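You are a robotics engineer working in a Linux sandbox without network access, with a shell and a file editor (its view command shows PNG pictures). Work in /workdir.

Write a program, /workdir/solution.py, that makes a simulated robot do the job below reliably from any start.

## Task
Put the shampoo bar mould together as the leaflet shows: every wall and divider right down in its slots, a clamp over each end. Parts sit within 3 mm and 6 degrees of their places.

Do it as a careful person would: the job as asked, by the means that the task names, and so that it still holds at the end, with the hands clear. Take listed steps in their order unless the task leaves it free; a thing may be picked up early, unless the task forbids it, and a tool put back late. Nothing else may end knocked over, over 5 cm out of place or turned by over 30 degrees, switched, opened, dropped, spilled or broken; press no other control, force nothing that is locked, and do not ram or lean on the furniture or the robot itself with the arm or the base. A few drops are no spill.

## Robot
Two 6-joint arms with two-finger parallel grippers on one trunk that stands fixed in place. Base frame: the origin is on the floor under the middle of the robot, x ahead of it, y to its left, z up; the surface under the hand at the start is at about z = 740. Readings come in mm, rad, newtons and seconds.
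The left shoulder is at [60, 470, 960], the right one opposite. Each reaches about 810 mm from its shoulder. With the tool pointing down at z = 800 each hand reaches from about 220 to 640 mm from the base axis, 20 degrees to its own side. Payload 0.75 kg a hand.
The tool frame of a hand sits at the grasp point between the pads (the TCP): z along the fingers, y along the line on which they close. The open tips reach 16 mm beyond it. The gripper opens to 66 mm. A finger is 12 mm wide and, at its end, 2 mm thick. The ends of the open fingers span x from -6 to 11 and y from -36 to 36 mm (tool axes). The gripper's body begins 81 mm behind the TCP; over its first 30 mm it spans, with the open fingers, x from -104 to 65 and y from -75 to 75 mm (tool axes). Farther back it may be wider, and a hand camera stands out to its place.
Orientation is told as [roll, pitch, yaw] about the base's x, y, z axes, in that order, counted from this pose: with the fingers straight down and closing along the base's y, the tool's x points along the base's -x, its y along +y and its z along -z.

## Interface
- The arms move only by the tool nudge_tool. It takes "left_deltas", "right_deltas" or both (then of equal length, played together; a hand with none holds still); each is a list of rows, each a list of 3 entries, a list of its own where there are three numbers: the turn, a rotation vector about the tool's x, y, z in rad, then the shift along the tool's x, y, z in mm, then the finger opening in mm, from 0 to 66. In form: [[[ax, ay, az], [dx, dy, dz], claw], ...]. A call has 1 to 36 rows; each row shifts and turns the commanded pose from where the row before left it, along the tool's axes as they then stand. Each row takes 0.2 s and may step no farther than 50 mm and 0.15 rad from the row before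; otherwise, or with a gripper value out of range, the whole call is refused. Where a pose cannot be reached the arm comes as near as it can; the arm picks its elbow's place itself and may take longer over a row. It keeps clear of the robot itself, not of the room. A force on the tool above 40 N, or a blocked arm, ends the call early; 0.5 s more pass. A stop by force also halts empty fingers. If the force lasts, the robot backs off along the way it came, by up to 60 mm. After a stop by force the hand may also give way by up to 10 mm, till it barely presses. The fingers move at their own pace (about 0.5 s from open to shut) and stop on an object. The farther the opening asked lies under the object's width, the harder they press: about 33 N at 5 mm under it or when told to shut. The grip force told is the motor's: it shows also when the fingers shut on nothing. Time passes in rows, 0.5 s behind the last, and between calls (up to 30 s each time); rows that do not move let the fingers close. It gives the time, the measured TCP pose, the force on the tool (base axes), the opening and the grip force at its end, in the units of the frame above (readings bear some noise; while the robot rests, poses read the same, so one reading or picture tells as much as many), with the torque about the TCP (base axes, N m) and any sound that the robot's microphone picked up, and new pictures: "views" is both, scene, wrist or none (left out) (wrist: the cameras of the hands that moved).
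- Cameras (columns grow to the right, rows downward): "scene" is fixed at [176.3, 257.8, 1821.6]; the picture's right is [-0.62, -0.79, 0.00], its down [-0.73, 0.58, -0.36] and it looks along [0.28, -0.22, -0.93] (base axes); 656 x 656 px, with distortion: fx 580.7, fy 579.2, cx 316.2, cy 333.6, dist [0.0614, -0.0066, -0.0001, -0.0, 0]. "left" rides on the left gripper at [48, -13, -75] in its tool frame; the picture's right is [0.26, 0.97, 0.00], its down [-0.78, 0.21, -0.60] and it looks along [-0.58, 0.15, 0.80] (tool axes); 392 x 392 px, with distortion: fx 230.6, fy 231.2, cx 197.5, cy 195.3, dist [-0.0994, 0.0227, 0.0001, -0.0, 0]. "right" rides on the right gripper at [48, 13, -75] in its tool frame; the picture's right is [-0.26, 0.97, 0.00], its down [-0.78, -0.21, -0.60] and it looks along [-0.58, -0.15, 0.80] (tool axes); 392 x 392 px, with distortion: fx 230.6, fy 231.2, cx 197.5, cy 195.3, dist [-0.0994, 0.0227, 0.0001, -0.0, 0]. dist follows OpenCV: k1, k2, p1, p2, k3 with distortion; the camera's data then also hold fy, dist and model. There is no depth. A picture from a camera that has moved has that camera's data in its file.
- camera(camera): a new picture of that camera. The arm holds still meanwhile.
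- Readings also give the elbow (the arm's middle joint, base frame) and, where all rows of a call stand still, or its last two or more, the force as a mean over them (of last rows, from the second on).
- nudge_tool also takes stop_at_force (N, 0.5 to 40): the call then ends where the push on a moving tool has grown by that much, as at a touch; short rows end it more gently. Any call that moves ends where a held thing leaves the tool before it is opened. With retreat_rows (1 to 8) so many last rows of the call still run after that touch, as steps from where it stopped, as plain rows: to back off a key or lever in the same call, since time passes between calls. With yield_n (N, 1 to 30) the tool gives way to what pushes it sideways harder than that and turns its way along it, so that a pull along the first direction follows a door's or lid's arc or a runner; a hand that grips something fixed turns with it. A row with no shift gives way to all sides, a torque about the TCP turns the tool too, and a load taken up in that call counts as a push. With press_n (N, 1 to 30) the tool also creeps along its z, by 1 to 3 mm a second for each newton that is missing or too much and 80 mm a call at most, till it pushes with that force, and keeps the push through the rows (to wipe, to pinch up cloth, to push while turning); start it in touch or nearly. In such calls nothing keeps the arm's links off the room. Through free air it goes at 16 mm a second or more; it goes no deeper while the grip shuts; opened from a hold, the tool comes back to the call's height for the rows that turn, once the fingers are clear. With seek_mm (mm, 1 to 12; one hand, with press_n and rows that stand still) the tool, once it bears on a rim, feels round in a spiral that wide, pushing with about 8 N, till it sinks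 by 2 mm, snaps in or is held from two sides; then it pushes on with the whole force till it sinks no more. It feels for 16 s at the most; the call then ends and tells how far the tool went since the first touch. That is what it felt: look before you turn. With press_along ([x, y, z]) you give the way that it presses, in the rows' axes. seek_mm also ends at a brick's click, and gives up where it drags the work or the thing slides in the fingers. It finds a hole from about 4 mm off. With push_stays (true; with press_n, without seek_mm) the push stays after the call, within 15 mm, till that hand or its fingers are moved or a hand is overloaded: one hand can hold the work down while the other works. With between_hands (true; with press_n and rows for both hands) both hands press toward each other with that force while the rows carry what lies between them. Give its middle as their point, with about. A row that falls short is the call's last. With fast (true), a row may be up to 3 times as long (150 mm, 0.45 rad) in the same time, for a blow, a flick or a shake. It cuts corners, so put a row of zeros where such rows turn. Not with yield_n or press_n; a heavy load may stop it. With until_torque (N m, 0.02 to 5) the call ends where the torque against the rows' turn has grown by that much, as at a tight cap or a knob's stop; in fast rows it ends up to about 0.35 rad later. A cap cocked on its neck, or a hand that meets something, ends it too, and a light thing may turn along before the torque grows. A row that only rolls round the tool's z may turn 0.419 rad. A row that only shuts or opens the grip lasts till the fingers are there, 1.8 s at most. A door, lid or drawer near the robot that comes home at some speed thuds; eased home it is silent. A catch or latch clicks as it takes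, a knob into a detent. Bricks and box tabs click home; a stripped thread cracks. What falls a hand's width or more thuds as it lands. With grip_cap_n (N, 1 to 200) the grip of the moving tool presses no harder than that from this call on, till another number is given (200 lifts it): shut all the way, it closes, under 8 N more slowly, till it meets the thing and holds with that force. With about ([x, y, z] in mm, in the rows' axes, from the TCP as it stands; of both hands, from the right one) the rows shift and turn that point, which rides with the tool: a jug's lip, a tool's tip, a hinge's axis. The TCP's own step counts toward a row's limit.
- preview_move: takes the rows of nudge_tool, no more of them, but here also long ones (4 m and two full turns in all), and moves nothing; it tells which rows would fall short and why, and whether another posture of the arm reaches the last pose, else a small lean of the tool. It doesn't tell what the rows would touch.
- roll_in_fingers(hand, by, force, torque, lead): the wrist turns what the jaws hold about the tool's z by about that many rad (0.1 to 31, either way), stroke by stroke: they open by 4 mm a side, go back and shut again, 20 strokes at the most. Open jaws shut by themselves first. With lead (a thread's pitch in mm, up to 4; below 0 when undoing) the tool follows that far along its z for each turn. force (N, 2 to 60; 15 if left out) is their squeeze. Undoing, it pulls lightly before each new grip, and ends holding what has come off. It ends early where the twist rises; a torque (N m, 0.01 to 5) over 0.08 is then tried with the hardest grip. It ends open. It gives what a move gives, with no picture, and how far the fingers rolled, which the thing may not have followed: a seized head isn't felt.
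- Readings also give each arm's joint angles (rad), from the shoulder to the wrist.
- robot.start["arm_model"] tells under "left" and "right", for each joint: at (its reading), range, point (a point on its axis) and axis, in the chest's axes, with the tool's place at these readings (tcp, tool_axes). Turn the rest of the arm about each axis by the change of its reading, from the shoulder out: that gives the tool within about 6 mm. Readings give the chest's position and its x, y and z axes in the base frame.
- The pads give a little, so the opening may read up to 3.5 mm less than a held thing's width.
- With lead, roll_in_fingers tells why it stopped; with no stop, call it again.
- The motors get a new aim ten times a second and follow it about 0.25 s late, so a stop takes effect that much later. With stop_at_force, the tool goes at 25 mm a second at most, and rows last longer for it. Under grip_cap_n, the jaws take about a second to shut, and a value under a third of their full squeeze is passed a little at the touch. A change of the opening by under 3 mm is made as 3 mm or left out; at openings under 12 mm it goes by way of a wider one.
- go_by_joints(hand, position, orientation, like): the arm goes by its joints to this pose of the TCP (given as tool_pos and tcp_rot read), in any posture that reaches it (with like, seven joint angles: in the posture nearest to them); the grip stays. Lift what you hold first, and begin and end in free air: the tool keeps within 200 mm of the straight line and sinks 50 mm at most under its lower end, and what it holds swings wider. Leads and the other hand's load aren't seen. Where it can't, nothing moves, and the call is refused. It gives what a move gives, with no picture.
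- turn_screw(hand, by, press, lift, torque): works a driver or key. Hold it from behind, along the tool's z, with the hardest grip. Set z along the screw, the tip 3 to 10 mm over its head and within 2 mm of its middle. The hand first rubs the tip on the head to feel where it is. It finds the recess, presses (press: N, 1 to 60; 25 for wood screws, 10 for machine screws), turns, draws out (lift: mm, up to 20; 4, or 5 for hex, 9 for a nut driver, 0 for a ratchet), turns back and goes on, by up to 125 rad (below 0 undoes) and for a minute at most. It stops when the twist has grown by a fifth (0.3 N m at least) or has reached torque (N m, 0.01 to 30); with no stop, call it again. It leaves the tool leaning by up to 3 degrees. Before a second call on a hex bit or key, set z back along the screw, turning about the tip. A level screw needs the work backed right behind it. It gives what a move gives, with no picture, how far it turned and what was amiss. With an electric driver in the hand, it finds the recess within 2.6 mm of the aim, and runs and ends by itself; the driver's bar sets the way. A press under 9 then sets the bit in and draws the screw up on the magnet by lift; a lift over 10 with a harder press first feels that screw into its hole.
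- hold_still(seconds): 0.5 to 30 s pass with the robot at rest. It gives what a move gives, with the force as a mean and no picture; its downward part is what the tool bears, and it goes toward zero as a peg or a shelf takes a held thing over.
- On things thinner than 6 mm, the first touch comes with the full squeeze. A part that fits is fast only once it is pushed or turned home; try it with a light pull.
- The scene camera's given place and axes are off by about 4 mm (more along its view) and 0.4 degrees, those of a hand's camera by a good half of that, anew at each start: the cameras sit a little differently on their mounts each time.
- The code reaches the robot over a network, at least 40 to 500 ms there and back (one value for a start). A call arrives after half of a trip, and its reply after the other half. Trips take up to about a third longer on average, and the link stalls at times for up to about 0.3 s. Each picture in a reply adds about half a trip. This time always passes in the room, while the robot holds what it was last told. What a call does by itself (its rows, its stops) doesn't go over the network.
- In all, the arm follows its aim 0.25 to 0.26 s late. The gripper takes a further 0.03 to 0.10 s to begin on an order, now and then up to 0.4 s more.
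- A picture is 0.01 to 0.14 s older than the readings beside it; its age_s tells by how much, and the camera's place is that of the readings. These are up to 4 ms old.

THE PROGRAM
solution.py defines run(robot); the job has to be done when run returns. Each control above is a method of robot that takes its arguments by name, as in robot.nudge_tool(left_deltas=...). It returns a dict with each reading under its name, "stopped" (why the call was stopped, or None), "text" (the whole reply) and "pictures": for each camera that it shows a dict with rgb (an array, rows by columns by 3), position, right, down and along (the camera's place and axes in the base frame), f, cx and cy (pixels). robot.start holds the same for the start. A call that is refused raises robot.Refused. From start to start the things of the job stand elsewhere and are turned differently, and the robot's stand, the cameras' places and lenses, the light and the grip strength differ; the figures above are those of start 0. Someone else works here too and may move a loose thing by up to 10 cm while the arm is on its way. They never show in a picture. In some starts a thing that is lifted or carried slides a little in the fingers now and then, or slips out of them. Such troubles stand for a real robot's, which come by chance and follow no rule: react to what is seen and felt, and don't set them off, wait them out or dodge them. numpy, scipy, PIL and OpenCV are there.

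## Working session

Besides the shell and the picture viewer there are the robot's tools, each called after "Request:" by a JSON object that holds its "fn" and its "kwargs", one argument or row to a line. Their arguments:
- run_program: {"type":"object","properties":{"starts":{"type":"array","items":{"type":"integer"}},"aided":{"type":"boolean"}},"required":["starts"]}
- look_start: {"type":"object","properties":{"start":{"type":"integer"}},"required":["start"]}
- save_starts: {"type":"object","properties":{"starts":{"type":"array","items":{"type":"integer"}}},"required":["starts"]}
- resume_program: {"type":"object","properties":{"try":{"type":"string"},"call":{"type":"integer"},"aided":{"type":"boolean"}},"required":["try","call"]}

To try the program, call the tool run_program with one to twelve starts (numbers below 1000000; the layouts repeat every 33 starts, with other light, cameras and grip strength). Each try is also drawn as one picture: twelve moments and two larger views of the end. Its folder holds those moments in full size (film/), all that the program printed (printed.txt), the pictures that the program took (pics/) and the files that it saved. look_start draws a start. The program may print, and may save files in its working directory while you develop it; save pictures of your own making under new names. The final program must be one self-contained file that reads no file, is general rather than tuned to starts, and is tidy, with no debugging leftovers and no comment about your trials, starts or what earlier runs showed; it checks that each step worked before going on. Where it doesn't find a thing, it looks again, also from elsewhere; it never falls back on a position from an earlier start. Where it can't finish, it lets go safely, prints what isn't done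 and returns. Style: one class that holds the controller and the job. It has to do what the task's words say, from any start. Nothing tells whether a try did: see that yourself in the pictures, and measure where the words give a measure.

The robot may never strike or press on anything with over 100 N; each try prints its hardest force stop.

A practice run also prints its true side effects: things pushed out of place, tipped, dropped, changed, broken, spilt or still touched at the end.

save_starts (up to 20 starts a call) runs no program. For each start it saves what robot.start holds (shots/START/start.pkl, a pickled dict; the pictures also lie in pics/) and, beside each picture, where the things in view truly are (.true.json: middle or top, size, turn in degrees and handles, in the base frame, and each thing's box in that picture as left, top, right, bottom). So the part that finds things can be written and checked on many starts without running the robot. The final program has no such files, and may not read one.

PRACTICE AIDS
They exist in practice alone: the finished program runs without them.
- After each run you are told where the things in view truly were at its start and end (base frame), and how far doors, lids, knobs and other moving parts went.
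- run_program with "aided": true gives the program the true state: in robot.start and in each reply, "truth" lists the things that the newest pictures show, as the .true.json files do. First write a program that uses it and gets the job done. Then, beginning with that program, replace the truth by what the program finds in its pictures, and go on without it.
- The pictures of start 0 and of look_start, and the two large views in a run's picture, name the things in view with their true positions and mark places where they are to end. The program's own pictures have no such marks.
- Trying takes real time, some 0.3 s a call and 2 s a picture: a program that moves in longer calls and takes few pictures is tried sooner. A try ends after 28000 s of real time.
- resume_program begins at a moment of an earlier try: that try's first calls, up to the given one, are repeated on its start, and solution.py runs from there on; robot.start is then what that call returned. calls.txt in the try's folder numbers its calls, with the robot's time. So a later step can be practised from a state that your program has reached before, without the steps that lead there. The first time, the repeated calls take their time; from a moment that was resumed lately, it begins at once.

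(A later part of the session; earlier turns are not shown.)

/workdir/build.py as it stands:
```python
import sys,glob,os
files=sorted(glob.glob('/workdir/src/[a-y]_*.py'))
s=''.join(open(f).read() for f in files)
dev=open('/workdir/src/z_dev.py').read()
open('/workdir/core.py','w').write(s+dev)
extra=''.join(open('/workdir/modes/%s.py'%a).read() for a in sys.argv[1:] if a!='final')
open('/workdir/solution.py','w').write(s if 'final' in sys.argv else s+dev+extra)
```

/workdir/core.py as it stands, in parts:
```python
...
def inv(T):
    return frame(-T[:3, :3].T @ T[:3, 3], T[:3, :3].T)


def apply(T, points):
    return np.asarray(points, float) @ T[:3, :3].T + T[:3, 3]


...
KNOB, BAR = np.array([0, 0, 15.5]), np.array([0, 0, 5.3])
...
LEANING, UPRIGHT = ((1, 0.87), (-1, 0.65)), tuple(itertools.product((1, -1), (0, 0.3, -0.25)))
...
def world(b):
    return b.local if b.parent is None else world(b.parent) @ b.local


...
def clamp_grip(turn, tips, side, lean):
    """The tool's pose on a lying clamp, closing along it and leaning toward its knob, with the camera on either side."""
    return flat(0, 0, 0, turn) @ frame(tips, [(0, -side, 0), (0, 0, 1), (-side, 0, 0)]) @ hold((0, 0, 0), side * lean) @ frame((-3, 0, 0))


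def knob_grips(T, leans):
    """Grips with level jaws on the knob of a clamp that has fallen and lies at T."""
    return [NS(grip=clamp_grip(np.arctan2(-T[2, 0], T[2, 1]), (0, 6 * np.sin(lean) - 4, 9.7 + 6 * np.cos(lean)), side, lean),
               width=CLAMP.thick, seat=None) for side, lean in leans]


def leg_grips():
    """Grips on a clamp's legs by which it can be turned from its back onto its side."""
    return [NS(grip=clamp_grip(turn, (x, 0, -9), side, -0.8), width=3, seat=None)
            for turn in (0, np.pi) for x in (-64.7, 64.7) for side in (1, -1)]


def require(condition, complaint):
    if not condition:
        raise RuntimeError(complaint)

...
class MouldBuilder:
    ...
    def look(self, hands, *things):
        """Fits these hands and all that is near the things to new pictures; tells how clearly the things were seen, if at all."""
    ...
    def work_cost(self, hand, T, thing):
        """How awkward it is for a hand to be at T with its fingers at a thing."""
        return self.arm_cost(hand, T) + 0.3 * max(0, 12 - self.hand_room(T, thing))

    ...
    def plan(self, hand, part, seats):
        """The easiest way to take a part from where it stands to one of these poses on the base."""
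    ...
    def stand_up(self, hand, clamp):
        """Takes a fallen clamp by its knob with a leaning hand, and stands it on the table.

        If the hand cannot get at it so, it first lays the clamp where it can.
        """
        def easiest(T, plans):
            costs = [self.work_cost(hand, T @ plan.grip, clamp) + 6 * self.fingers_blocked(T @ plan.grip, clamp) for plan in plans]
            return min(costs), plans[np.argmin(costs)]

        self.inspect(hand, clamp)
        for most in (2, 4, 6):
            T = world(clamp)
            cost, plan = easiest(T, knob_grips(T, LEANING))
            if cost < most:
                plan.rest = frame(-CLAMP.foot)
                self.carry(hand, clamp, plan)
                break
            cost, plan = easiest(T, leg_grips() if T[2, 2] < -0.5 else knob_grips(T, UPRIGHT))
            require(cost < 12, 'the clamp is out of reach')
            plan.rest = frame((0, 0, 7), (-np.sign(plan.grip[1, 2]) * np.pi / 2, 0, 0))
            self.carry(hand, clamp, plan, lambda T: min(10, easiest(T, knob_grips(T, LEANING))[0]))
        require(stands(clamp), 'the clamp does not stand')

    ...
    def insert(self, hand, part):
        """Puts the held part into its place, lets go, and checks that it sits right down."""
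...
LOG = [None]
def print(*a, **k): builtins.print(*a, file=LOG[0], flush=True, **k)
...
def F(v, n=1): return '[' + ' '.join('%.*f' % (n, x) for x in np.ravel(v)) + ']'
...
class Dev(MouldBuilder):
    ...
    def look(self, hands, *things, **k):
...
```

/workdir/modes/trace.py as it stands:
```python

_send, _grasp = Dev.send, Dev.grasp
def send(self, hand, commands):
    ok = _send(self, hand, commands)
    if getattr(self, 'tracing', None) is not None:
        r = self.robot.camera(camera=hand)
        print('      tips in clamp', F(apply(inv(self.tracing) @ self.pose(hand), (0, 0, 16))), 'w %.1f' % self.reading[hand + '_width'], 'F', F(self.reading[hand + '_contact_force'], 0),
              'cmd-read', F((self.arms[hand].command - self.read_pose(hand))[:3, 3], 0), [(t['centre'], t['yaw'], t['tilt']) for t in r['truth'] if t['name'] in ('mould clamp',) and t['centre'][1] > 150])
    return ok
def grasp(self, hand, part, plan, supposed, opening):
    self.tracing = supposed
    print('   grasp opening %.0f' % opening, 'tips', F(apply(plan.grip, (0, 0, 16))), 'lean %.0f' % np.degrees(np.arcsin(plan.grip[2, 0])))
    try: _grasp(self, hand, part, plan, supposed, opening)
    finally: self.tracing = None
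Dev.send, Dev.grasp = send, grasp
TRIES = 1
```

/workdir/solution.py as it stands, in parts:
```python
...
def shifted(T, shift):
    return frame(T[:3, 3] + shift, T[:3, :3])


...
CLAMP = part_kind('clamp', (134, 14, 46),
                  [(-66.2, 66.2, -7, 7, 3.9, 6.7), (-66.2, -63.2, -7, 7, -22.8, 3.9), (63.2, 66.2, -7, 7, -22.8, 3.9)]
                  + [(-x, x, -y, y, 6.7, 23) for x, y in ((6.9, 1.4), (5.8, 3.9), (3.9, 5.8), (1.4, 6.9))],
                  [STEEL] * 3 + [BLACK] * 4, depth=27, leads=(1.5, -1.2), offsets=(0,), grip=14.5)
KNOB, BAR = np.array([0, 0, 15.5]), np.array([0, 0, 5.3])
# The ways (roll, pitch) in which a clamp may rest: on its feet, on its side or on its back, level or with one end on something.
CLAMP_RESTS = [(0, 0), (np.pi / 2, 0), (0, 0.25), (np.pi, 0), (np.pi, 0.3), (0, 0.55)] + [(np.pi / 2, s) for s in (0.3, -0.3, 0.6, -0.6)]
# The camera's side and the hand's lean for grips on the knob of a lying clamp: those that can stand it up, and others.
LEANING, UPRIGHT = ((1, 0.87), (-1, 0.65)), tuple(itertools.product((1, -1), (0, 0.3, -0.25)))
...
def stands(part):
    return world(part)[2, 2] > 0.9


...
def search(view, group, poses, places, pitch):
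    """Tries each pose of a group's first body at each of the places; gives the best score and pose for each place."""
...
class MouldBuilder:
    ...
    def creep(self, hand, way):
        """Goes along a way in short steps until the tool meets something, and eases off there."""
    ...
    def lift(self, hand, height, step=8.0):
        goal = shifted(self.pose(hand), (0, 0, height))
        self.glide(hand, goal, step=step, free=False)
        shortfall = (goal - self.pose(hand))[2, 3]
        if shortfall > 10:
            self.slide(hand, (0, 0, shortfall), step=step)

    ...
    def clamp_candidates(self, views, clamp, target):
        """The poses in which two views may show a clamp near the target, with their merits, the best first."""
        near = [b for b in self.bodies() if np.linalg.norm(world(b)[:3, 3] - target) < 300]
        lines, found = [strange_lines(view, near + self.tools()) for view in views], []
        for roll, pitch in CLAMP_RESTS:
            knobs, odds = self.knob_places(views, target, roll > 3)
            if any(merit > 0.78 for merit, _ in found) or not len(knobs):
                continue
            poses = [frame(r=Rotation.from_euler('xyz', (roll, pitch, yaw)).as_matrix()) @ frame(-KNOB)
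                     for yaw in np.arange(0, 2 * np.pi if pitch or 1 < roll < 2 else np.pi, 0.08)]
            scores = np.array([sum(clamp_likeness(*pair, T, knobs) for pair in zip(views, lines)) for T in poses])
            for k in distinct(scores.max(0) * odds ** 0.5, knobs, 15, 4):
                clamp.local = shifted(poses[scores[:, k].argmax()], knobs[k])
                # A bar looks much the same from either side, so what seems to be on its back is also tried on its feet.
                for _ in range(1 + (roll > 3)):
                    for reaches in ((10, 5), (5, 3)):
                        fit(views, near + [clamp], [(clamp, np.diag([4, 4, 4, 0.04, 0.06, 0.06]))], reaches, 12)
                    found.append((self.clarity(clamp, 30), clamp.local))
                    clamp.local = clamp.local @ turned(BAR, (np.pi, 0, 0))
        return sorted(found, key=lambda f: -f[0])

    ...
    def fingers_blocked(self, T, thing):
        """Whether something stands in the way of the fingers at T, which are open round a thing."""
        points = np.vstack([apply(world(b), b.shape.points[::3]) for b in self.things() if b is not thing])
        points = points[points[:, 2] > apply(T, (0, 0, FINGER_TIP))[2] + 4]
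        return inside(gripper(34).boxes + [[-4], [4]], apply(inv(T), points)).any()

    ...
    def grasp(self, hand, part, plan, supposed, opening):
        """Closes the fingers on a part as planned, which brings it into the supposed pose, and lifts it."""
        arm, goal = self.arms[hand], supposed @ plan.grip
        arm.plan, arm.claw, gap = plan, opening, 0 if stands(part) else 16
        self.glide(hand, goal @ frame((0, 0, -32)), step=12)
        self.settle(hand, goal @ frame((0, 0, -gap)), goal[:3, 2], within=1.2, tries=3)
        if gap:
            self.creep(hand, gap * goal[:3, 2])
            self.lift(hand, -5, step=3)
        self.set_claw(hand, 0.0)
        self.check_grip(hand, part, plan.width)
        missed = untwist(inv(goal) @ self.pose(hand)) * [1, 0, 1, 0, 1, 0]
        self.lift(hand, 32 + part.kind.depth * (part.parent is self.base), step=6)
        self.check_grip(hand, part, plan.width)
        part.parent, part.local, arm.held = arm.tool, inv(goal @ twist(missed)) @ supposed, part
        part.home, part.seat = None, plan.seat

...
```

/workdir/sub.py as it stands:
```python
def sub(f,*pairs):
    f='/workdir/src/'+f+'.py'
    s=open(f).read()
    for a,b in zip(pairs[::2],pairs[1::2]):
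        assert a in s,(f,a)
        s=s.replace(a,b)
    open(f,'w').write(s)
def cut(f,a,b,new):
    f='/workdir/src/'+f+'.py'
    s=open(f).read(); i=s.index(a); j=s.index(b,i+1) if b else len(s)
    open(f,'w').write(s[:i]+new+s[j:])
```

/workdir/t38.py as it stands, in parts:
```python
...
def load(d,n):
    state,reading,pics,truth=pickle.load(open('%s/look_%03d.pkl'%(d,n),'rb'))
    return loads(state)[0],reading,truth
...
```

View /workdir/v/m.png

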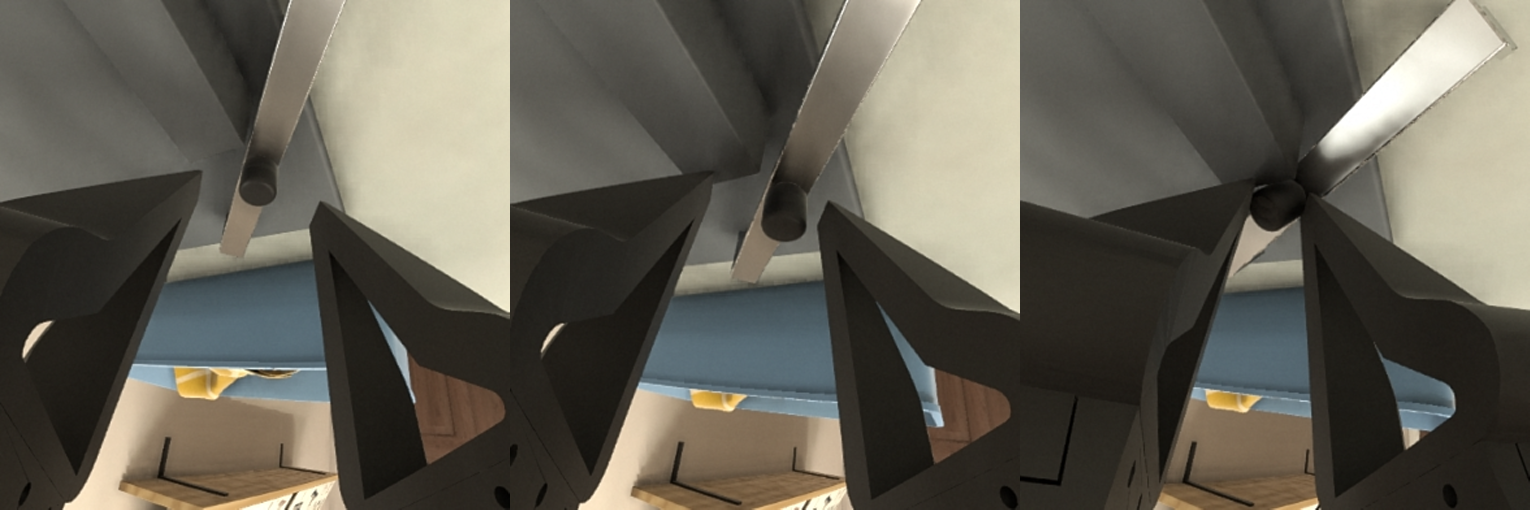

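```bash
cd /workdir && cat > p28.py <<'EOF'
from sub import *
sub('g_job','''        arm.plan, arm.claw, gap = plan, opening, 0 if stands(part) else 16
''','''        arm.plan, arm.claw = plan, opening
        # Beside a clamp the fingers may come down on the table or on the board's block, so they feel their way.
        gap = 16 * (not stands(part) or part.kind is CLAMP and self.fingers_blocked(shifted(goal, (0, 0, -7)), part))
''','''            self.creep(hand, gap * goal[:3, 2])
            self.lift(hand, -5, step=3)
''','''            self.creep(hand, gap * goal[:3, 2])
        if not stands(part):
            self.lift(hand, -5, step=3)
''')
sub('c_parts','''# The ways (roll, pitch) in which a clamp may rest: on its feet, on its side or on its back, level or with one end on something.
CLAMP_RESTS = [(0, 0), (np.pi / 2, 0), (0, 0.25), (np.pi, 0), (np.pi, 0.3), (0, 0.55)] + [(np.pi / 2, s) for s in (0.3, -0.3, 0.6, -0.6)]
''','''# The ways (roll, pitch) in which a clamp may rest: on its feet, side or back, level, leaning or with one end on something.
CLAMP_RESTS = ([(0, 0), (np.pi / 2, 0), (0, 0.25), (0.55, 0), (1.05, 0), (np.pi, 0), (np.pi, 0.3), (0, 0.55)]
               + [(np.pi / 2, pitch) for pitch in (0.3, -0.3, 0.6, -0.6)])
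''')
sub('f_find','if pitch or 1 < roll < 2 else','if pitch or 0 < roll < 2 else')
EOF
python p28.py && python bench.py 47:190 93 trace && sed -i 's/^TRIES = 1$/TRIES = 3/' solution.py modes/trace.py && cat kk.py | head -30
```

```text
"""replay stereo clamp searches: python kk.py run:start n ... -> v/m.png"""
import sys, pickle, cv2, numpy as np
from replay import *
def loadk(run, n):
    state, reading, pics, truth = pickle.load(open('%s/look_%03d.pkl' % (rundir(run), n), 'rb'))
    d, cams, clamp, target, masks = loads(state)
    m = Dev.__new__(Dev); m.__dict__.update(d); m.reading = reading; m.robot = Fake(pics, truth); m.shot = n - 1; m.taken = {}; m.truths = truth
    views = []
    for k in range(len(cams)):
        v = make_view({**pics[k], 'rgb': cv2.imdecode(pics[k]['rgb'], 1)}, body(None, cams[k])); v.mask = masks[k].astype(np.float32); views.append(v)
    return m, views, clamp, target, truth
if __name__ == '__main__':
    ims = []
    for a in sys.argv[1:]:
        if ':' in a: run = a; continue
        m, views, clamp, target, truth = loadk(run, int(a.rstrip('pz')))
        f = m.clamp_candidates(views, clamp, target)
        if f: clamp.local = f[0][1]
        for v in views: ims.append(crop(v, [clamp], clamp, a, edges='p' not in a, margin=14 * ('z' in a)))
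    cv2.imwrite('v/m.png', grid(ims, min(4, len(ims))))
```

Request:
{"fn": "resume_program", "kwargs": {
  "try": "047_start190",
  "call": 413,
  "aided": true
}}

```text
start 190: the program ran to its end; ended at 830 s after 46 calls; force stops 0; side effects: none; picture: runs/049_start190/film.png
truly, at the start (base frame, mm): mould base middle [492.0, -56.0, 752.0], turned 9.0 degrees; mould side middle [507.0, 275.0, 780.0], turned -94.0 degrees; mould end middle [655.0, -263.0, 774.0], turned -90.0 degrees; mould clamp middle [440.0, -353.0, 774.0], turned -80.0 degrees; mould side middle [572.0, 270.0, 780.0], turned -94.0 degrees; mould end middle [655.0, -407.0, 774.0], turned -90.0 degrees; mould clamp middle [434.0, 344.0, 767.0], turned -133.0 degrees; long divider middle [642.0, 265.0, 774.0], turned -94.0 degrees; short divider middle [520.0, -263.0, 780.0], turned -90.0 degrees; short divider middle [520.0, -407.0, 780.0], turned -90.0 degrees; short divider middle [585.0, -263.0, 780.0], turned -90.0 degrees; short divider middle [585.0, -407.0, 780.0], turned -90.0 degrees; parts board middle [555.0, -335.0, 759.0], turned -90.0 degrees; parts board middle [542.0, 273.0, 759.0], turned -94.0 degrees
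truly, at the end (base frame, mm): mould base middle [353.0, 3.0, 752.0], turned -47.0 degrees; mould side middle [394.0, 41.0, 783.0], turned 133.0 degrees; mould end middle [282.0, 80.0, 789.0], turned -137.0 degrees; mould clamp middle [424.0, -75.0, 810.0], turned -138.0 degrees; mould side middle [312.0, -35.0, 783.0], turned -47.0 degrees; mould end middle [425.0, -74.0, 789.0], turned 43.0 degrees; mould clamp middle [282.0, 80.0, 810.0], turned -136.0 degrees; long divider middle [353.0, 3.0, 789.0], turned -47.0 degrees; short divider middle [394.0, -41.0, 795.0], turned 43.0 degrees; short divider middle [366.0, -11.0, 795.0], turned 43.0 degrees; short divider middle [339.0, 18.0, 795.0], turned -137.0 degrees; short divider middle [312.0, 47.0, 795.0], turned 43.0 degrees
```

```bash
cd /workdir && cut -c1-200 runs/049_start190/log.txt | sed 's/ # .*//' | head -30; python kk.py 47:190 97 100 103 106 | cut -c1-130
```

```text
    L94 clamp 0.90 abs [5.3 -5.5 1.8] dyaw -2 tilt 4
== pick left clamp [439 338 769] t 765.2
    L95 clamp 0.92 abs [5.3 -5.5 1.8] dyaw -2 tilt 4
   grasp opening 38 tips [0.0 0.0 8.5] lean -18
      tips in clamp [-9.3 0.1 39.6] w 37.7 F [1 -1 4] cmd-read [2 -0 -0] [([434.0, 344.0, 767.0], -132.0, 4)]
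      tips in clamp [-5.0 -0.8 23.7] w 37.7 F [-6 2 4] cmd-read [5 -2 3] [([434.0, 344.0, 767.0], -132.0, 4)]
      tips in clamp [-3.8 -2.0 21.0] w 37.7 F [-5 2 4] cmd-read [4 -1 2] [([434.0, 344.0, 767.0], -132.0, 4)]
      tips in clamp [-3.2 -1.9 20.0] w 37.4 F [-7 3 8] cmd-read [5 -1 1] [([434.0, 344.0, 767.0], -132.0, 4)]
      tips in clamp [-3.1 -2.4 19.8] w 37.0 F [-8 3 10] cmd-read [5 -1 -1] [([434.0, 344.0, 767.0], -132.0, 4)]
      tips in clamp [-2.6 -3.4 19.7] w 36.6 F [-10 3 14] cmd-read [4 0 -3] [([434.0, 344.0, 767.0], -132.0, 4)]
      tips in clamp [-2.6 -3.3 19.7] w 37.4 F [-2 1 5] cmd-read [3 -1 2] [([434.0, 344.0, 767.0], -133.0, 4)]
      tips in clamp [-2.3 -3.3 19.9] w 12.6 F [-0 0 4] cmd-read [3 -1 2] [([437.0, 341.0, 768.0], -137.0, 4)]
      tips in clamp [0.2 -3.2 51.2] w 12.6 F [1 -0 -7] cmd-read [7 -4 13] [([437.0, 341.0, 799.0], -137.0, 4)]
  plan cost 0.10 tilt 0 lean -18 tips [0 0 9] w 12.6
    L96 clamp 0.90 rel [4.2 1.4 -0.7]
    L97 clamp 0.85 rel [4.2 1.2 -1.2]
    L98 clamp 0.88 rel [5.0 1.1 -2.4]
  in1 clamp near [-3.0 -0.2 14.0] far [-2.8 -1.4 21.8] F [-0 -2 4]
  down 4s  near [-1.8 0.5 -1.9] far [-1.8 1.2 -1.4] F [0 4 4]
    L99 clamp 0.88 rel [5.2 1.1 -1.4]
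  centre1  near [-1.4 -0.1 -1.4] far [-1.4 1.8 -1.4] F [0 4 4]
    L100 clamp 0.92 rel [2.1 0.3 -0.1]
  sits [-0.3 -0.3 0.3 -0.3 1.1 -0.4]
== end t 829.5 fitted 11
    K97 at [448 336] [0.84 0.68] abs [-2.3 -4.7 0.4] dyaw -0 tilt 39 up [0.06 0.65 0.75] 7s
    K100 at [517 363] [0.73 0.67] abs [-0.7 -4.3 -2.2] dyaw -1 tilt 39 up [0.08 0.68 0.73] 26s
    K103 at [338 339] [0.76 0.66] abs [-7.7 -1.9 8.8] dyaw -2 tilt 39 up [0.01 0.67 0.74] 31s
    K106 at [438 239] [0.69 0.62] abs [-5.2 -6.3 8.1] dyaw -0 tilt 39 up [0.02 0.60 0.80] 32s
```

```bash
cd /workdir && cat >> bench.py <<'EOF'
snap=pickle.load(open('runs/%03d_start%s/look_%03d.pkl'%(int(run),start,int(sys.argv[2])),'rb'))
calls=[l.split() for l in open('runs/%03d_start%s/calls.txt'%(int(run),start))]
n=[int(c[0]) for c in calls if c[0].isdigit() and abs(float(c[1])-snap[1]['time_s'])<0.06][0]
print('resume at call',n-len(snap[2]))
EOF
python bench.py 47:190 95
```

```text
resume at call 429
```

Request:
{"fn": "resume_program", "kwargs": {
  "try": "047_start190",
  "call": 429,
  "aided": true
}}

```text
start 190: the program ran to its end; ended at 1387 s after 278 calls; force stops 4, the hardest at 47 N; side effects: none; picture: runs/050_start190/film.png
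truly, at the start (base frame, mm): mould base middle [492.0, -56.0, 752.0], turned 9.0 degrees; mould side middle [507.0, 275.0, 780.0], turned -94.0 degrees; mould end middle [655.0, -263.0, 774.0], turned -90.0 degrees; mould clamp middle [440.0, -353.0, 774.0], turned -80.0 degrees; mould side middle [572.0, 270.0, 780.0], turned -94.0 degrees; mould end middle [655.0, -407.0, 774.0], turned -90.0 degrees; mould clamp middle [434.0, 344.0, 767.0], turned -133.0 degrees; long divider middle [642.0, 265.0, 774.0], turned -94.0 degrees; short divider middle [520.0, -263.0, 780.0], turned -90.0 degrees; short divider middle [520.0, -407.0, 780.0], turned -90.0 degrees; short divider middle [585.0, -263.0, 780.0], turned -90.0 degrees; short divider middle [585.0, -407.0, 780.0], turned -90.0 degrees; parts board middle [555.0, -335.0, 759.0], turned -90.0 degrees; parts board middle [542.0, 273.0, 759.0], turned -94.0 degrees
truly, at the end (base frame, mm): mould base middle [353.0, 3.0, 752.0], turned -47.0 degrees; mould side middle [394.0, 41.0, 783.0], turned 133.0 degrees; mould end middle [282.0, 81.0, 789.0], turned -137.0 degrees; mould clamp middle [424.0, -75.0, 810.0], turned -138.0 degrees; mould side middle [312.0, -35.0, 783.0], turned -47.0 degrees; mould end middle [425.0, -74.0, 789.0], turned 43.0 degrees; mould clamp middle [281.0, 80.0, 810.0], turned -137.0 degrees; long divider middle [354.0, 3.0, 789.0], turned -47.0 degrees; short divider middle [394.0, -41.0, 795.0], turned 43.0 degrees; short divider middle [367.0, -11.0, 795.0], turned 43.0 degrees; short divider middle [340.0, 18.0, 795.0], turned -137.0 degrees; short divider middle [312.0, 47.0, 795.0], turned 43.0 degrees
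```

```bash
cd /workdir && cut -c1-170 runs/050_start190/log.txt | sed 's/ # .*//' | head -70
```

```text
    L96 board 0.91 abs [-3.5 -5.9] yaw -96 true -95
    L97 board 0.89 abs [-3.5 -5.9] yaw -96 true -95
    L98 board 0.83 abs [-3.3 -6.0] yaw -96 true -95
    K99 at [448 336] [0.78 0.66] abs [-2.6 -4.9 2.0] dyaw -1 tilt 39 up [0.05 0.70 0.71] 9s
== stand up left
    L100 clamp 0.85 abs [-2.4 -4.8 3.3] dyaw -1 tilt 39
    L101 clamp 0.78 abs [-2.5 -4.7 3.2] dyaw -1 tilt 39
  !! SETBACK the clamp is not in the fingers t 862.2 L 101 l w 0.0 z 792 r w 65.9 z 976
    C102 scene base [0.90 0.55] abs [0.0 -9.8] yaw -48 true -47
    L103 board 0.89 abs [-3.0 -6.1] yaw -96 true -95
    L104 board 0.84 abs [-3.1 -6.1] yaw -96 true -95
    K105 at [440 333] [0.84 0.58] abs [-1.6 -4.6 2.9] dyaw -2 tilt 90 up [-0.02 1.00 -0.00] 4s
== stand up left
    L106 clamp 0.88 abs [-1.7 -4.7 3.4] dyaw -2 tilt 90
    L107 clamp 0.90 abs [-1.3 -5.5 3.0] dyaw -2 tilt 90
  !! stop left [453 329 800] t 923.0 ): the force on the tool passed its limit at 47 N  []
  !! SETBACK the clamp is not in the fingers t 932.0 L 107 l w 0.0 z 800 r w 65.9 z 976
    C108 scene base [0.90 0.55] abs [0.0 -9.7] yaw -48 true -47
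    L109 board 0.93 abs [-4.5 -4.4] yaw -96 true -95
    L110 board 0.88 abs [-4.4 -4.5] yaw -96 true -95
    K111 at [442 334] [0.82 0.58] abs [-2.9 -4.0 3.0] dyaw -2 tilt 90 up [-0.01 1.00 -0.01] 4s
== stand up left
    L112 clamp 0.87 abs [-2.9 -4.0 3.5] dyaw -2 tilt 90
    L113 clamp 0.90 abs [-2.4 -4.8 3.0] dyaw -2 tilt 90
  !! stop left [453 328 800] t 993.7 ): the force on the tool passed its limit at 43 N  []
  !! SETBACK the clamp is not in the fingers t 1001.7 L 113 l w 0.0 z 800 r w 65.9 z 976
    C114 scene base [0.89 0.55] abs [0.0 -9.8] yaw -48 true -47
    L115 board 0.93 abs [-21.0 -4.7] yaw -97 true -96
    L116 board 0.85 abs [-20.3 -4.7] yaw -97 true -96
    K117 at [457 337] [0.82 0.58] abs [-19.4 -4.6 -0.2] dyaw 0 tilt 90 up [0.05 1.00 -0.04] 4s
== stand up left
    L118 clamp 0.83 abs [-17.5 -3.8 2.3] dyaw -1 tilt 90
    L119 clamp 0.88 abs [-17.1 -4.3 2.0] dyaw -1 tilt 90
  !! stop left [457 331 799] t 1064.3 ): the force on the tool passed its limit at 44 N  []
  !! SETBACK the clamp is not in the fingers t 1072.0 L 119 l w 0.0 z 798 r w 65.9 z 976
    C120 scene base [0.90 0.55] abs [0.0 -9.8] yaw -48 true -47
    L121 board 0.91 abs [-34.8 -6.3] yaw -98 true -97
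    L122 board 0.84 abs [-33.8 -6.3] yaw -99 true -97
    K123 at [479 341] [0.80 0.56] abs [-32.7 -5.5 -1.5] dyaw -0 tilt 90 up [0.09 1.00 -0.05] 3s
== stand up left
    L124 clamp 0.82 abs [-32.9 -4.8 3.9] dyaw -1 tilt 90
    L125 clamp 0.75 abs [-34.7 -7.8 2.2] dyaw -2 tilt 90
  !! SETBACK the clamp is not in the fingers t 1141.8 L 125 l w 21.5 z 784 r w 65.9 z 976
    C126 scene base [0.90 0.55] abs [0.0 -9.8] yaw -48 true -47
    L127 board 0.83 abs [-33.4 -5.0] yaw -99 true -97
    L128 board 0.85 abs [-32.1 -5.1] yaw -100 true -97
    K129 at [477 338] [0.82 0.59] abs [-28.4 -2.8 -1.4] dyaw -2 tilt 90 up [0.00 1.00 -0.07] 3s
== stand up left
    L130 clamp 0.79 abs [-8.1 -6.0 0.3] dyaw -1 tilt 90
    L131 clamp 0.83 abs [-7.6 -5.3 0.4] dyaw -0 tilt 90
    L132 clamp 0.89 abs [0.3 1.5 -0.3] dyaw -1 tilt 90
    L133 clamp 0.80 abs [0.2 1.6 -0.1] dyaw -1 tilt 90
    L134 clamp 0.90 abs [0.1 0.7 0.9] dyaw -1 tilt 0
== pick left clamp [288 238 764] t 1313.8
    L135 base 0.93 abs [-0.9 0.5] yaw -48 true -47
    L136 clamp 0.88 abs [0.7 1.5 0.6] dyaw -1 tilt 0
  plan cost 0.10 tilt 0 lean -18 tips [0 0 9] w 13.3
    L137 clamp 0.90 rel [4.2 1.3 -0.8]
    L138 clamp 0.86 rel [3.6 0.6 -1.4]
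    L139 clamp 0.91 rel [2.9 0.6 -1.3]
  in1 clamp near [-2.3 -0.4 14.1] far [-2.1 -0.2 21.7] F [-0 -2 3]
  down 5s  near [-1.9 0.8 -1.8] far [-1.9 0.8 -1.0] F [-1 3 6]
    L140 clamp 0.90 rel [3.5 0.0 -1.0]
  centre1  near [-1.5 0.6 -1.0] far [-1.5 0.5 -1.1] F [-1 3 6]
    L141 clamp 0.93 rel [2.7 -0.2 -0.7]
  sits [0.6 0.3 -0.5 0.6 0.3 -1.0]
== end t 1387.2 fitted 11
```

```bash
cd /workdir && python replay.py 50:190 100z 101z 106z 107z 107p 125z | cut -c1-80; python - <<'EOF'
import sys; sys.path.insert(0,'/workdir')
from replay import *
for n in (100,106):
    m,h,t=load('50:190',n); LOG[0]=open('/dev/null','w'); m.look(h,*t); c=t[0]; T=world(c)
    builtins.print(n,'clamp in board',F(apply(inv(world(m.boards['left']))@T,[KNOB,(64,0,-9),(-64,0,-9)]),0))
    for name,ps in (('lean',knob_grips(T,LEANING)),('up',knob_grips(T,UPRIGHT))):
        builtins.print(name,[('%.1f'%m.work_cost('left',T@p.grip,c),int(m.fingers_blocked(T@p.grip,c))) for p in ps])
EOF
```

```text
    L100 clamp 0.85 abs [-2.4 -4.8 3.3] dyaw -1 tilt 39 # board 361/399 *clamp 2
    L101 clamp 0.78 abs [-2.5 -4.7 3.2] dyaw -1 tilt 39 # board 190/234 *clamp 2
    L106 clamp 0.88 abs [-1.7 -4.7 3.4] dyaw -2 tilt 90 # board 391/422 *clamp 2
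    L107 clamp 0.90 abs [-1.3 -5.5 3.0] dyaw -2 tilt 90 # board 210/263 *clamp 2
    L107 clamp 0.90 abs [-1.3 -5.5 3.0] dyaw -2 tilt 90 # board 210/263 *clamp 2
    L125 clamp 0.75 abs [-34.7 -7.8 2.2] dyaw -2 tilt 90 # board 135/191 *clamp 
100 clamp in board [-55 -105 41 -103 -59 26 -38 -169 22]
lean [('0.0', 0), ('0.0', 0)]
up [('122.8', 0), ('11.1', 0), ('133.5', 0), ('114.0', 0), ('5.2', 0), ('122.8', 0)]
106 clamp in board [-62 -103 19 -115 -61 19 -50 -171 19]
lean [('0.2', 1), ('0.0', 1)]
up [('3.8', 1), ('0.0', 1), ('10.8', 1), ('0.0', 1), ('0.0', 1), ('0.1', 1)]
```

View /workdir/v/m.png

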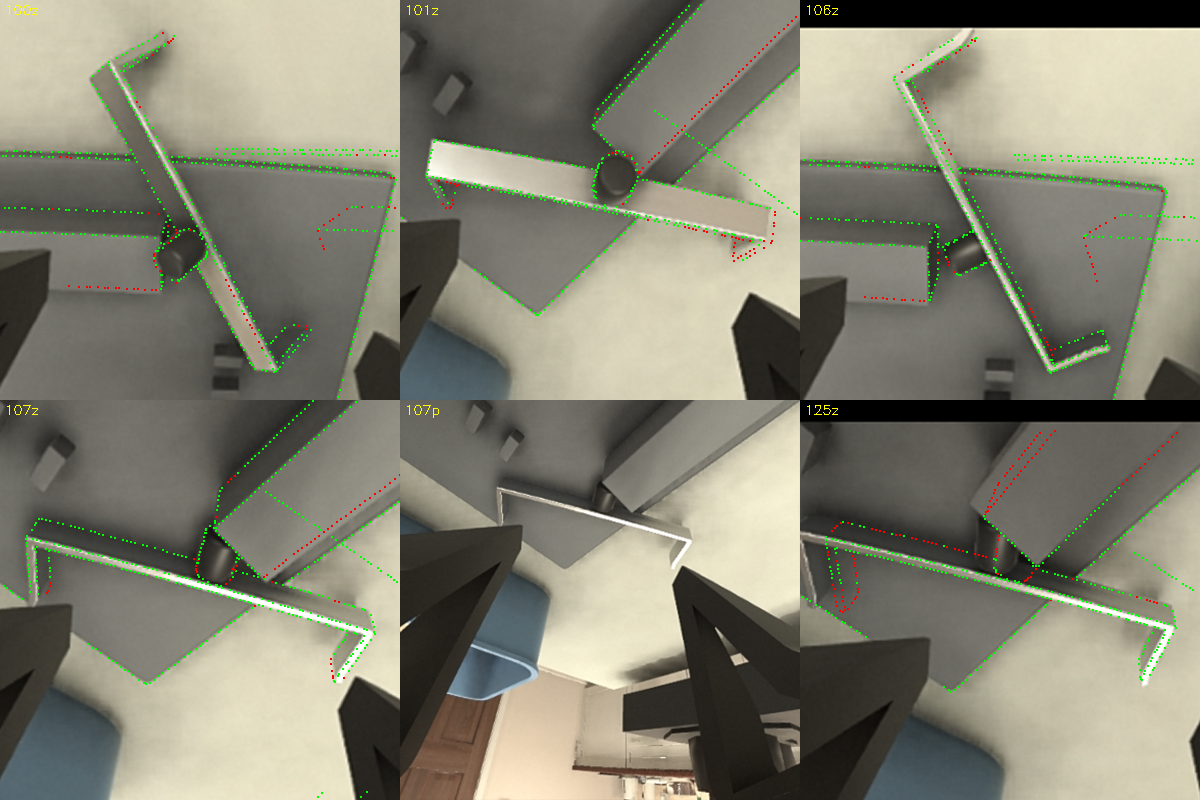

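```bash
cd /workdir && cat > p29.py <<'EOF'
from sub import *
sub('c_parts','''def leg_grips():
    """Grips on a clamp's legs by which it can be turned from its back onto its side."""
    return [NS(grip=clamp_grip(turn, (x, 0, -9), side, -0.8), width=3, seat=None)
''','''def leg_grips(y, lean):
    """Grips on the legs of a fallen clamp."""
    return [NS(grip=clamp_grip(turn, (x, y, -9), side, lean), width=3, seat=None)
''')
sub('g_job','''            costs = [self.work_cost(hand, T @ plan.grip, clamp) + 6 * self.fingers_blocked(T @ plan.grip, clamp) for plan in plans]
''','''            costs = [self.work_cost(hand, T @ plan.grip, clamp) + 6 * self.fingers_blocked(T @ plan.grip, clamp)
                     + 2 * (plan.width < CLAMP.thick) for plan in plans]
''','''leg_grips() if T[2, 2] < -0.5 else knob_grips(T, UPRIGHT))
            require(cost < 12,''','''leg_grips(0, -0.8) if T[2, 2] < -0.5 else knob_grips(T, UPRIGHT) + leg_grips(-4, 0))
            require(cost < 13,''')
EOF
python p29.py && python bench.py 50:190 106 trace
```

```text
resume at call 475
```

Request:
{"fn": "resume_program", "kwargs": {
  "try": "050_start190",
  "call": 475,
  "aided": true
}}

```text
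start 190: the program ran to its end; ended at 1147 s after 150 calls; force stops 0; side effects: none; picture: runs/051_start190/film.png
truly, at the start (base frame, mm): mould base middle [492.0, -56.0, 752.0], turned 9.0 degrees; mould side middle [507.0, 275.0, 780.0], turned -94.0 degrees; mould end middle [655.0, -263.0, 774.0], turned -90.0 degrees; mould clamp middle [440.0, -353.0, 774.0], turned -80.0 degrees; mould side middle [572.0, 270.0, 780.0], turned -94.0 degrees; mould end middle [655.0, -407.0, 774.0], turned -90.0 degrees; mould clamp middle [434.0, 344.0, 767.0], turned -133.0 degrees; long divider middle [642.0, 265.0, 774.0], turned -94.0 degrees; short divider middle [520.0, -263.0, 780.0], turned -90.0 degrees; short divider middle [520.0, -407.0, 780.0], turned -90.0 degrees; short divider middle [585.0, -263.0, 780.0], turned -90.0 degrees; short divider middle [585.0, -407.0, 780.0], turned -90.0 degrees; parts board middle [555.0, -335.0, 759.0], turned -90.0 degrees; parts board middle [542.0, 273.0, 759.0], turned -94.0 degrees
truly, at the end (base frame, mm): mould base middle [353.0, 3.0, 752.0], turned -47.0 degrees; mould side middle [394.0, 40.0, 783.0], turned 133.0 degrees; mould end middle [281.0, 80.0, 789.0], turned -137.0 degrees; mould clamp middle [424.0, -75.0, 810.0], turned -138.0 degrees; mould side middle [312.0, -35.0, 783.0], turned -47.0 degrees; mould end middle [424.0, -75.0, 789.0], turned 43.0 degrees; mould clamp middle [281.0, 79.0, 810.0], turned -137.0 degrees; long divider middle [353.0, 3.0, 789.0], turned -47.0 degrees; short divider middle [393.0, -42.0, 795.0], turned 43.0 degrees; short divider middle [366.0, -12.0, 795.0], turned 43.0 degrees; short divider middle [339.0, 17.0, 795.0], turned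 -137.0 degrees; short divider middle [312.0, 47.0, 795.0], turned 43.0 degrees
```

```bash
cd /workdir && cut -c1-170 runs/051_start190/log.txt | sed 's/ # .*//' | grep -v "tips in clamp" | head -40; grep "tips in clamp" runs/051_start190/log.txt | awk 'NR>=7 && NR<=13' | cut -c1-150
```

```text
    L107 clamp 0.84 abs [-1.9 -4.8 4.6] dyaw -2 tilt 90
== stand up left
    L108 clamp 0.83 abs [-2.0 -4.8 4.4] dyaw -2 tilt 90
    L109 clamp 0.88 abs [-1.9 -5.3 4.3] dyaw -2 tilt 90
   grasp opening 27 tips [-64.7 -4.0 -12.0] lean 90
    L110 clamp 0.82 abs [4.4 -0.3 0.5] dyaw -1 tilt 90
    L111 clamp 0.80 abs [4.3 -0.2 0.6] dyaw -1 tilt 90
   grasp opening 38 tips [-0.0 2.9 11.6] lean 40
    L112 clamp 0.89 abs [3.9 -0.9 1.1] dyaw -2 tilt 0
== pick left clamp [285 237 764] t 1054.2
    L113 base 0.93 abs [1.3 -0.6] yaw -48 true -47
    L114 clamp 0.89 abs [4.4 0.2 0.9] dyaw -1 tilt 0
   grasp opening 37 tips [0.0 0.0 8.5] lean -18
  plan cost 0.10 tilt 0 lean -18 tips [0 0 9] w 13.3
    L115 clamp 0.88 rel [4.3 1.1 -1.2]
    L116 clamp 0.89 rel [3.4 1.0 -0.6]
    L117 clamp 0.91 rel [4.5 0.3 -1.4]
    L118 clamp 0.91 rel [3.5 0.5 -1.7]
  in2 clamp near [-0.5 2.1 19.9] far [-0.4 1.0 22.9] F [-1 6 2]
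  down 5s  near [-0.2 -0.4 0.6] far [-0.2 -0.1 -0.2] F [2 -1 3]
    L119 clamp 0.91 rel [4.7 0.5 -1.3]
  centre1  near [-1.3 -0.1 -0.2] far [-1.3 0.3 -0.4] F [2 -1 3]
    L120 clamp 0.92 rel [1.5 0.2 1.0]
  sits [-1.7 -0.1 1.1 -1.7 -0.1 0.9]
== end t 1147.1 fitted 11
      tips in clamp [-66.5 4.7 -13.5] w 26.6 F [-0 0 3] cmd-read [11 -8 -4] [([443.0, 357.0, 756.0], -154.0, 90)]
      tips in clamp [-66.8 2.7 -13.4] w 26.6 F [-0 0 4] cmd-read [11 -8 -4] [([443.0, 357.0, 756.0], -154.0, 90)]
      tips in clamp [-66.6 0.8 -13.1] w 26.6 F [0 0 4] cmd-read [11 -8 -4] [([443.0, 357.0, 756.0], -154.0, 90)]
      tips in clamp [-66.8 -1.1 -13.2] w 26.6 F [0 0 3] cmd-read [11 -8 -4] [([443.0, 357.0, 756.0], -154.0, 90)]
      tips in clamp [-66.7 -3.7 -13.5] w 26.6 F [0 0 4] cmd-read [11 -8 -3] [([443.0, 357.0, 756.0], -154.0, 90)]
      tips in clamp [-66.1 -7.2 -13.5] w 26.6 F [-1 1 2] cmd-read [13 -9 -3] [([443.0, 357.0, 756.0], -154.0, 90)]
      tips in clamp [-66.0 -7.5 -13.4] w 3.0 F [-3 1 5] cmd-read [13 -9 -2] [([444.0, 357.0, 756.0], -155.0, 90)]
```

```bash
cd /workdir && python build.py final && cp solution.py sol_052.py && cp -r src src_052 && python - <<'EOF'
import ast,re,collections
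s=open('/workdir/solution.py').read(); t=ast.parse(s)
names=collections.Counter(re.findall(r'[A-Za-z_]\w*',s))
defs=[n.name for n in ast.walk(t) if isinstance(n,(ast.FunctionDef,ast.ClassDef))]
for n in t.body:
    if isinstance(n,ast.Assign): defs+=[x.id for tg in n.targets for x in ast.walk(tg) if isinstance(x,ast.Name)]
    if isinstance(n,(ast.Import,ast.ImportFrom)): defs+=[(a.asname or a.name).split('.')[0] for a in n.names]
print('unused',[d for d in defs if names[d]<2])
for f in ast.walk(t):
    if isinstance(f,ast.FunctionDef):
        st={x.id for x in ast.walk(f) if isinstance(x,ast.Name) and isinstance(x.ctx,ast.Store)}|{a.arg for a in f.args.args}
        ld={x.id for x in ast.walk(f) if isinstance(x,ast.Name) and isinstance(x.ctx,ast.Load)}
        if st-ld-{'_','self'}: print(f.name,st-ld-{'_','self'})
print('lines',s.count('\n'),'longest',max(map(len,s.split('\n'))),'over130',sum(len(l)>130 for l in s.split('\n')))
print('classes',[n.name for n in ast.walk(t) if isinstance(n,ast.ClassDef)])
print([l for l in s.split('\n') if re.search(r'print\(|open\(|truth|pickle|\bstart \d|trial|debug',l)])
EOF
sed -n 1,20p solution.py
```

```text
unused ['__init__']
lines 1678 longest 139 over130 14
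classes ['MouldBuilder']
['            print(f\'Not done, as {complaint or "parts keep coming loose"}:\', \', \'.join(kind.name for _, kind, _ in self.open_steps()))']
"""Puts the shampoo bar mould together.

Lengths are in mm and angles in rad. Poses are 4 x 4 matrices. The things on the bench are box models whose
edges are fitted to the pictures; the arms are steered in joint space, where their play can be allowed for.
"""
import itertools
from types import SimpleNamespace as NS

import cv2
import numpy as np
from scipy.linalg import block_diag
from scipy.spatial.transform import Rotation


# ---------------------------------------------------------------- poses

def rot(v):
    return cv2.Rodrigues(np.asarray(v, float))[0]
```

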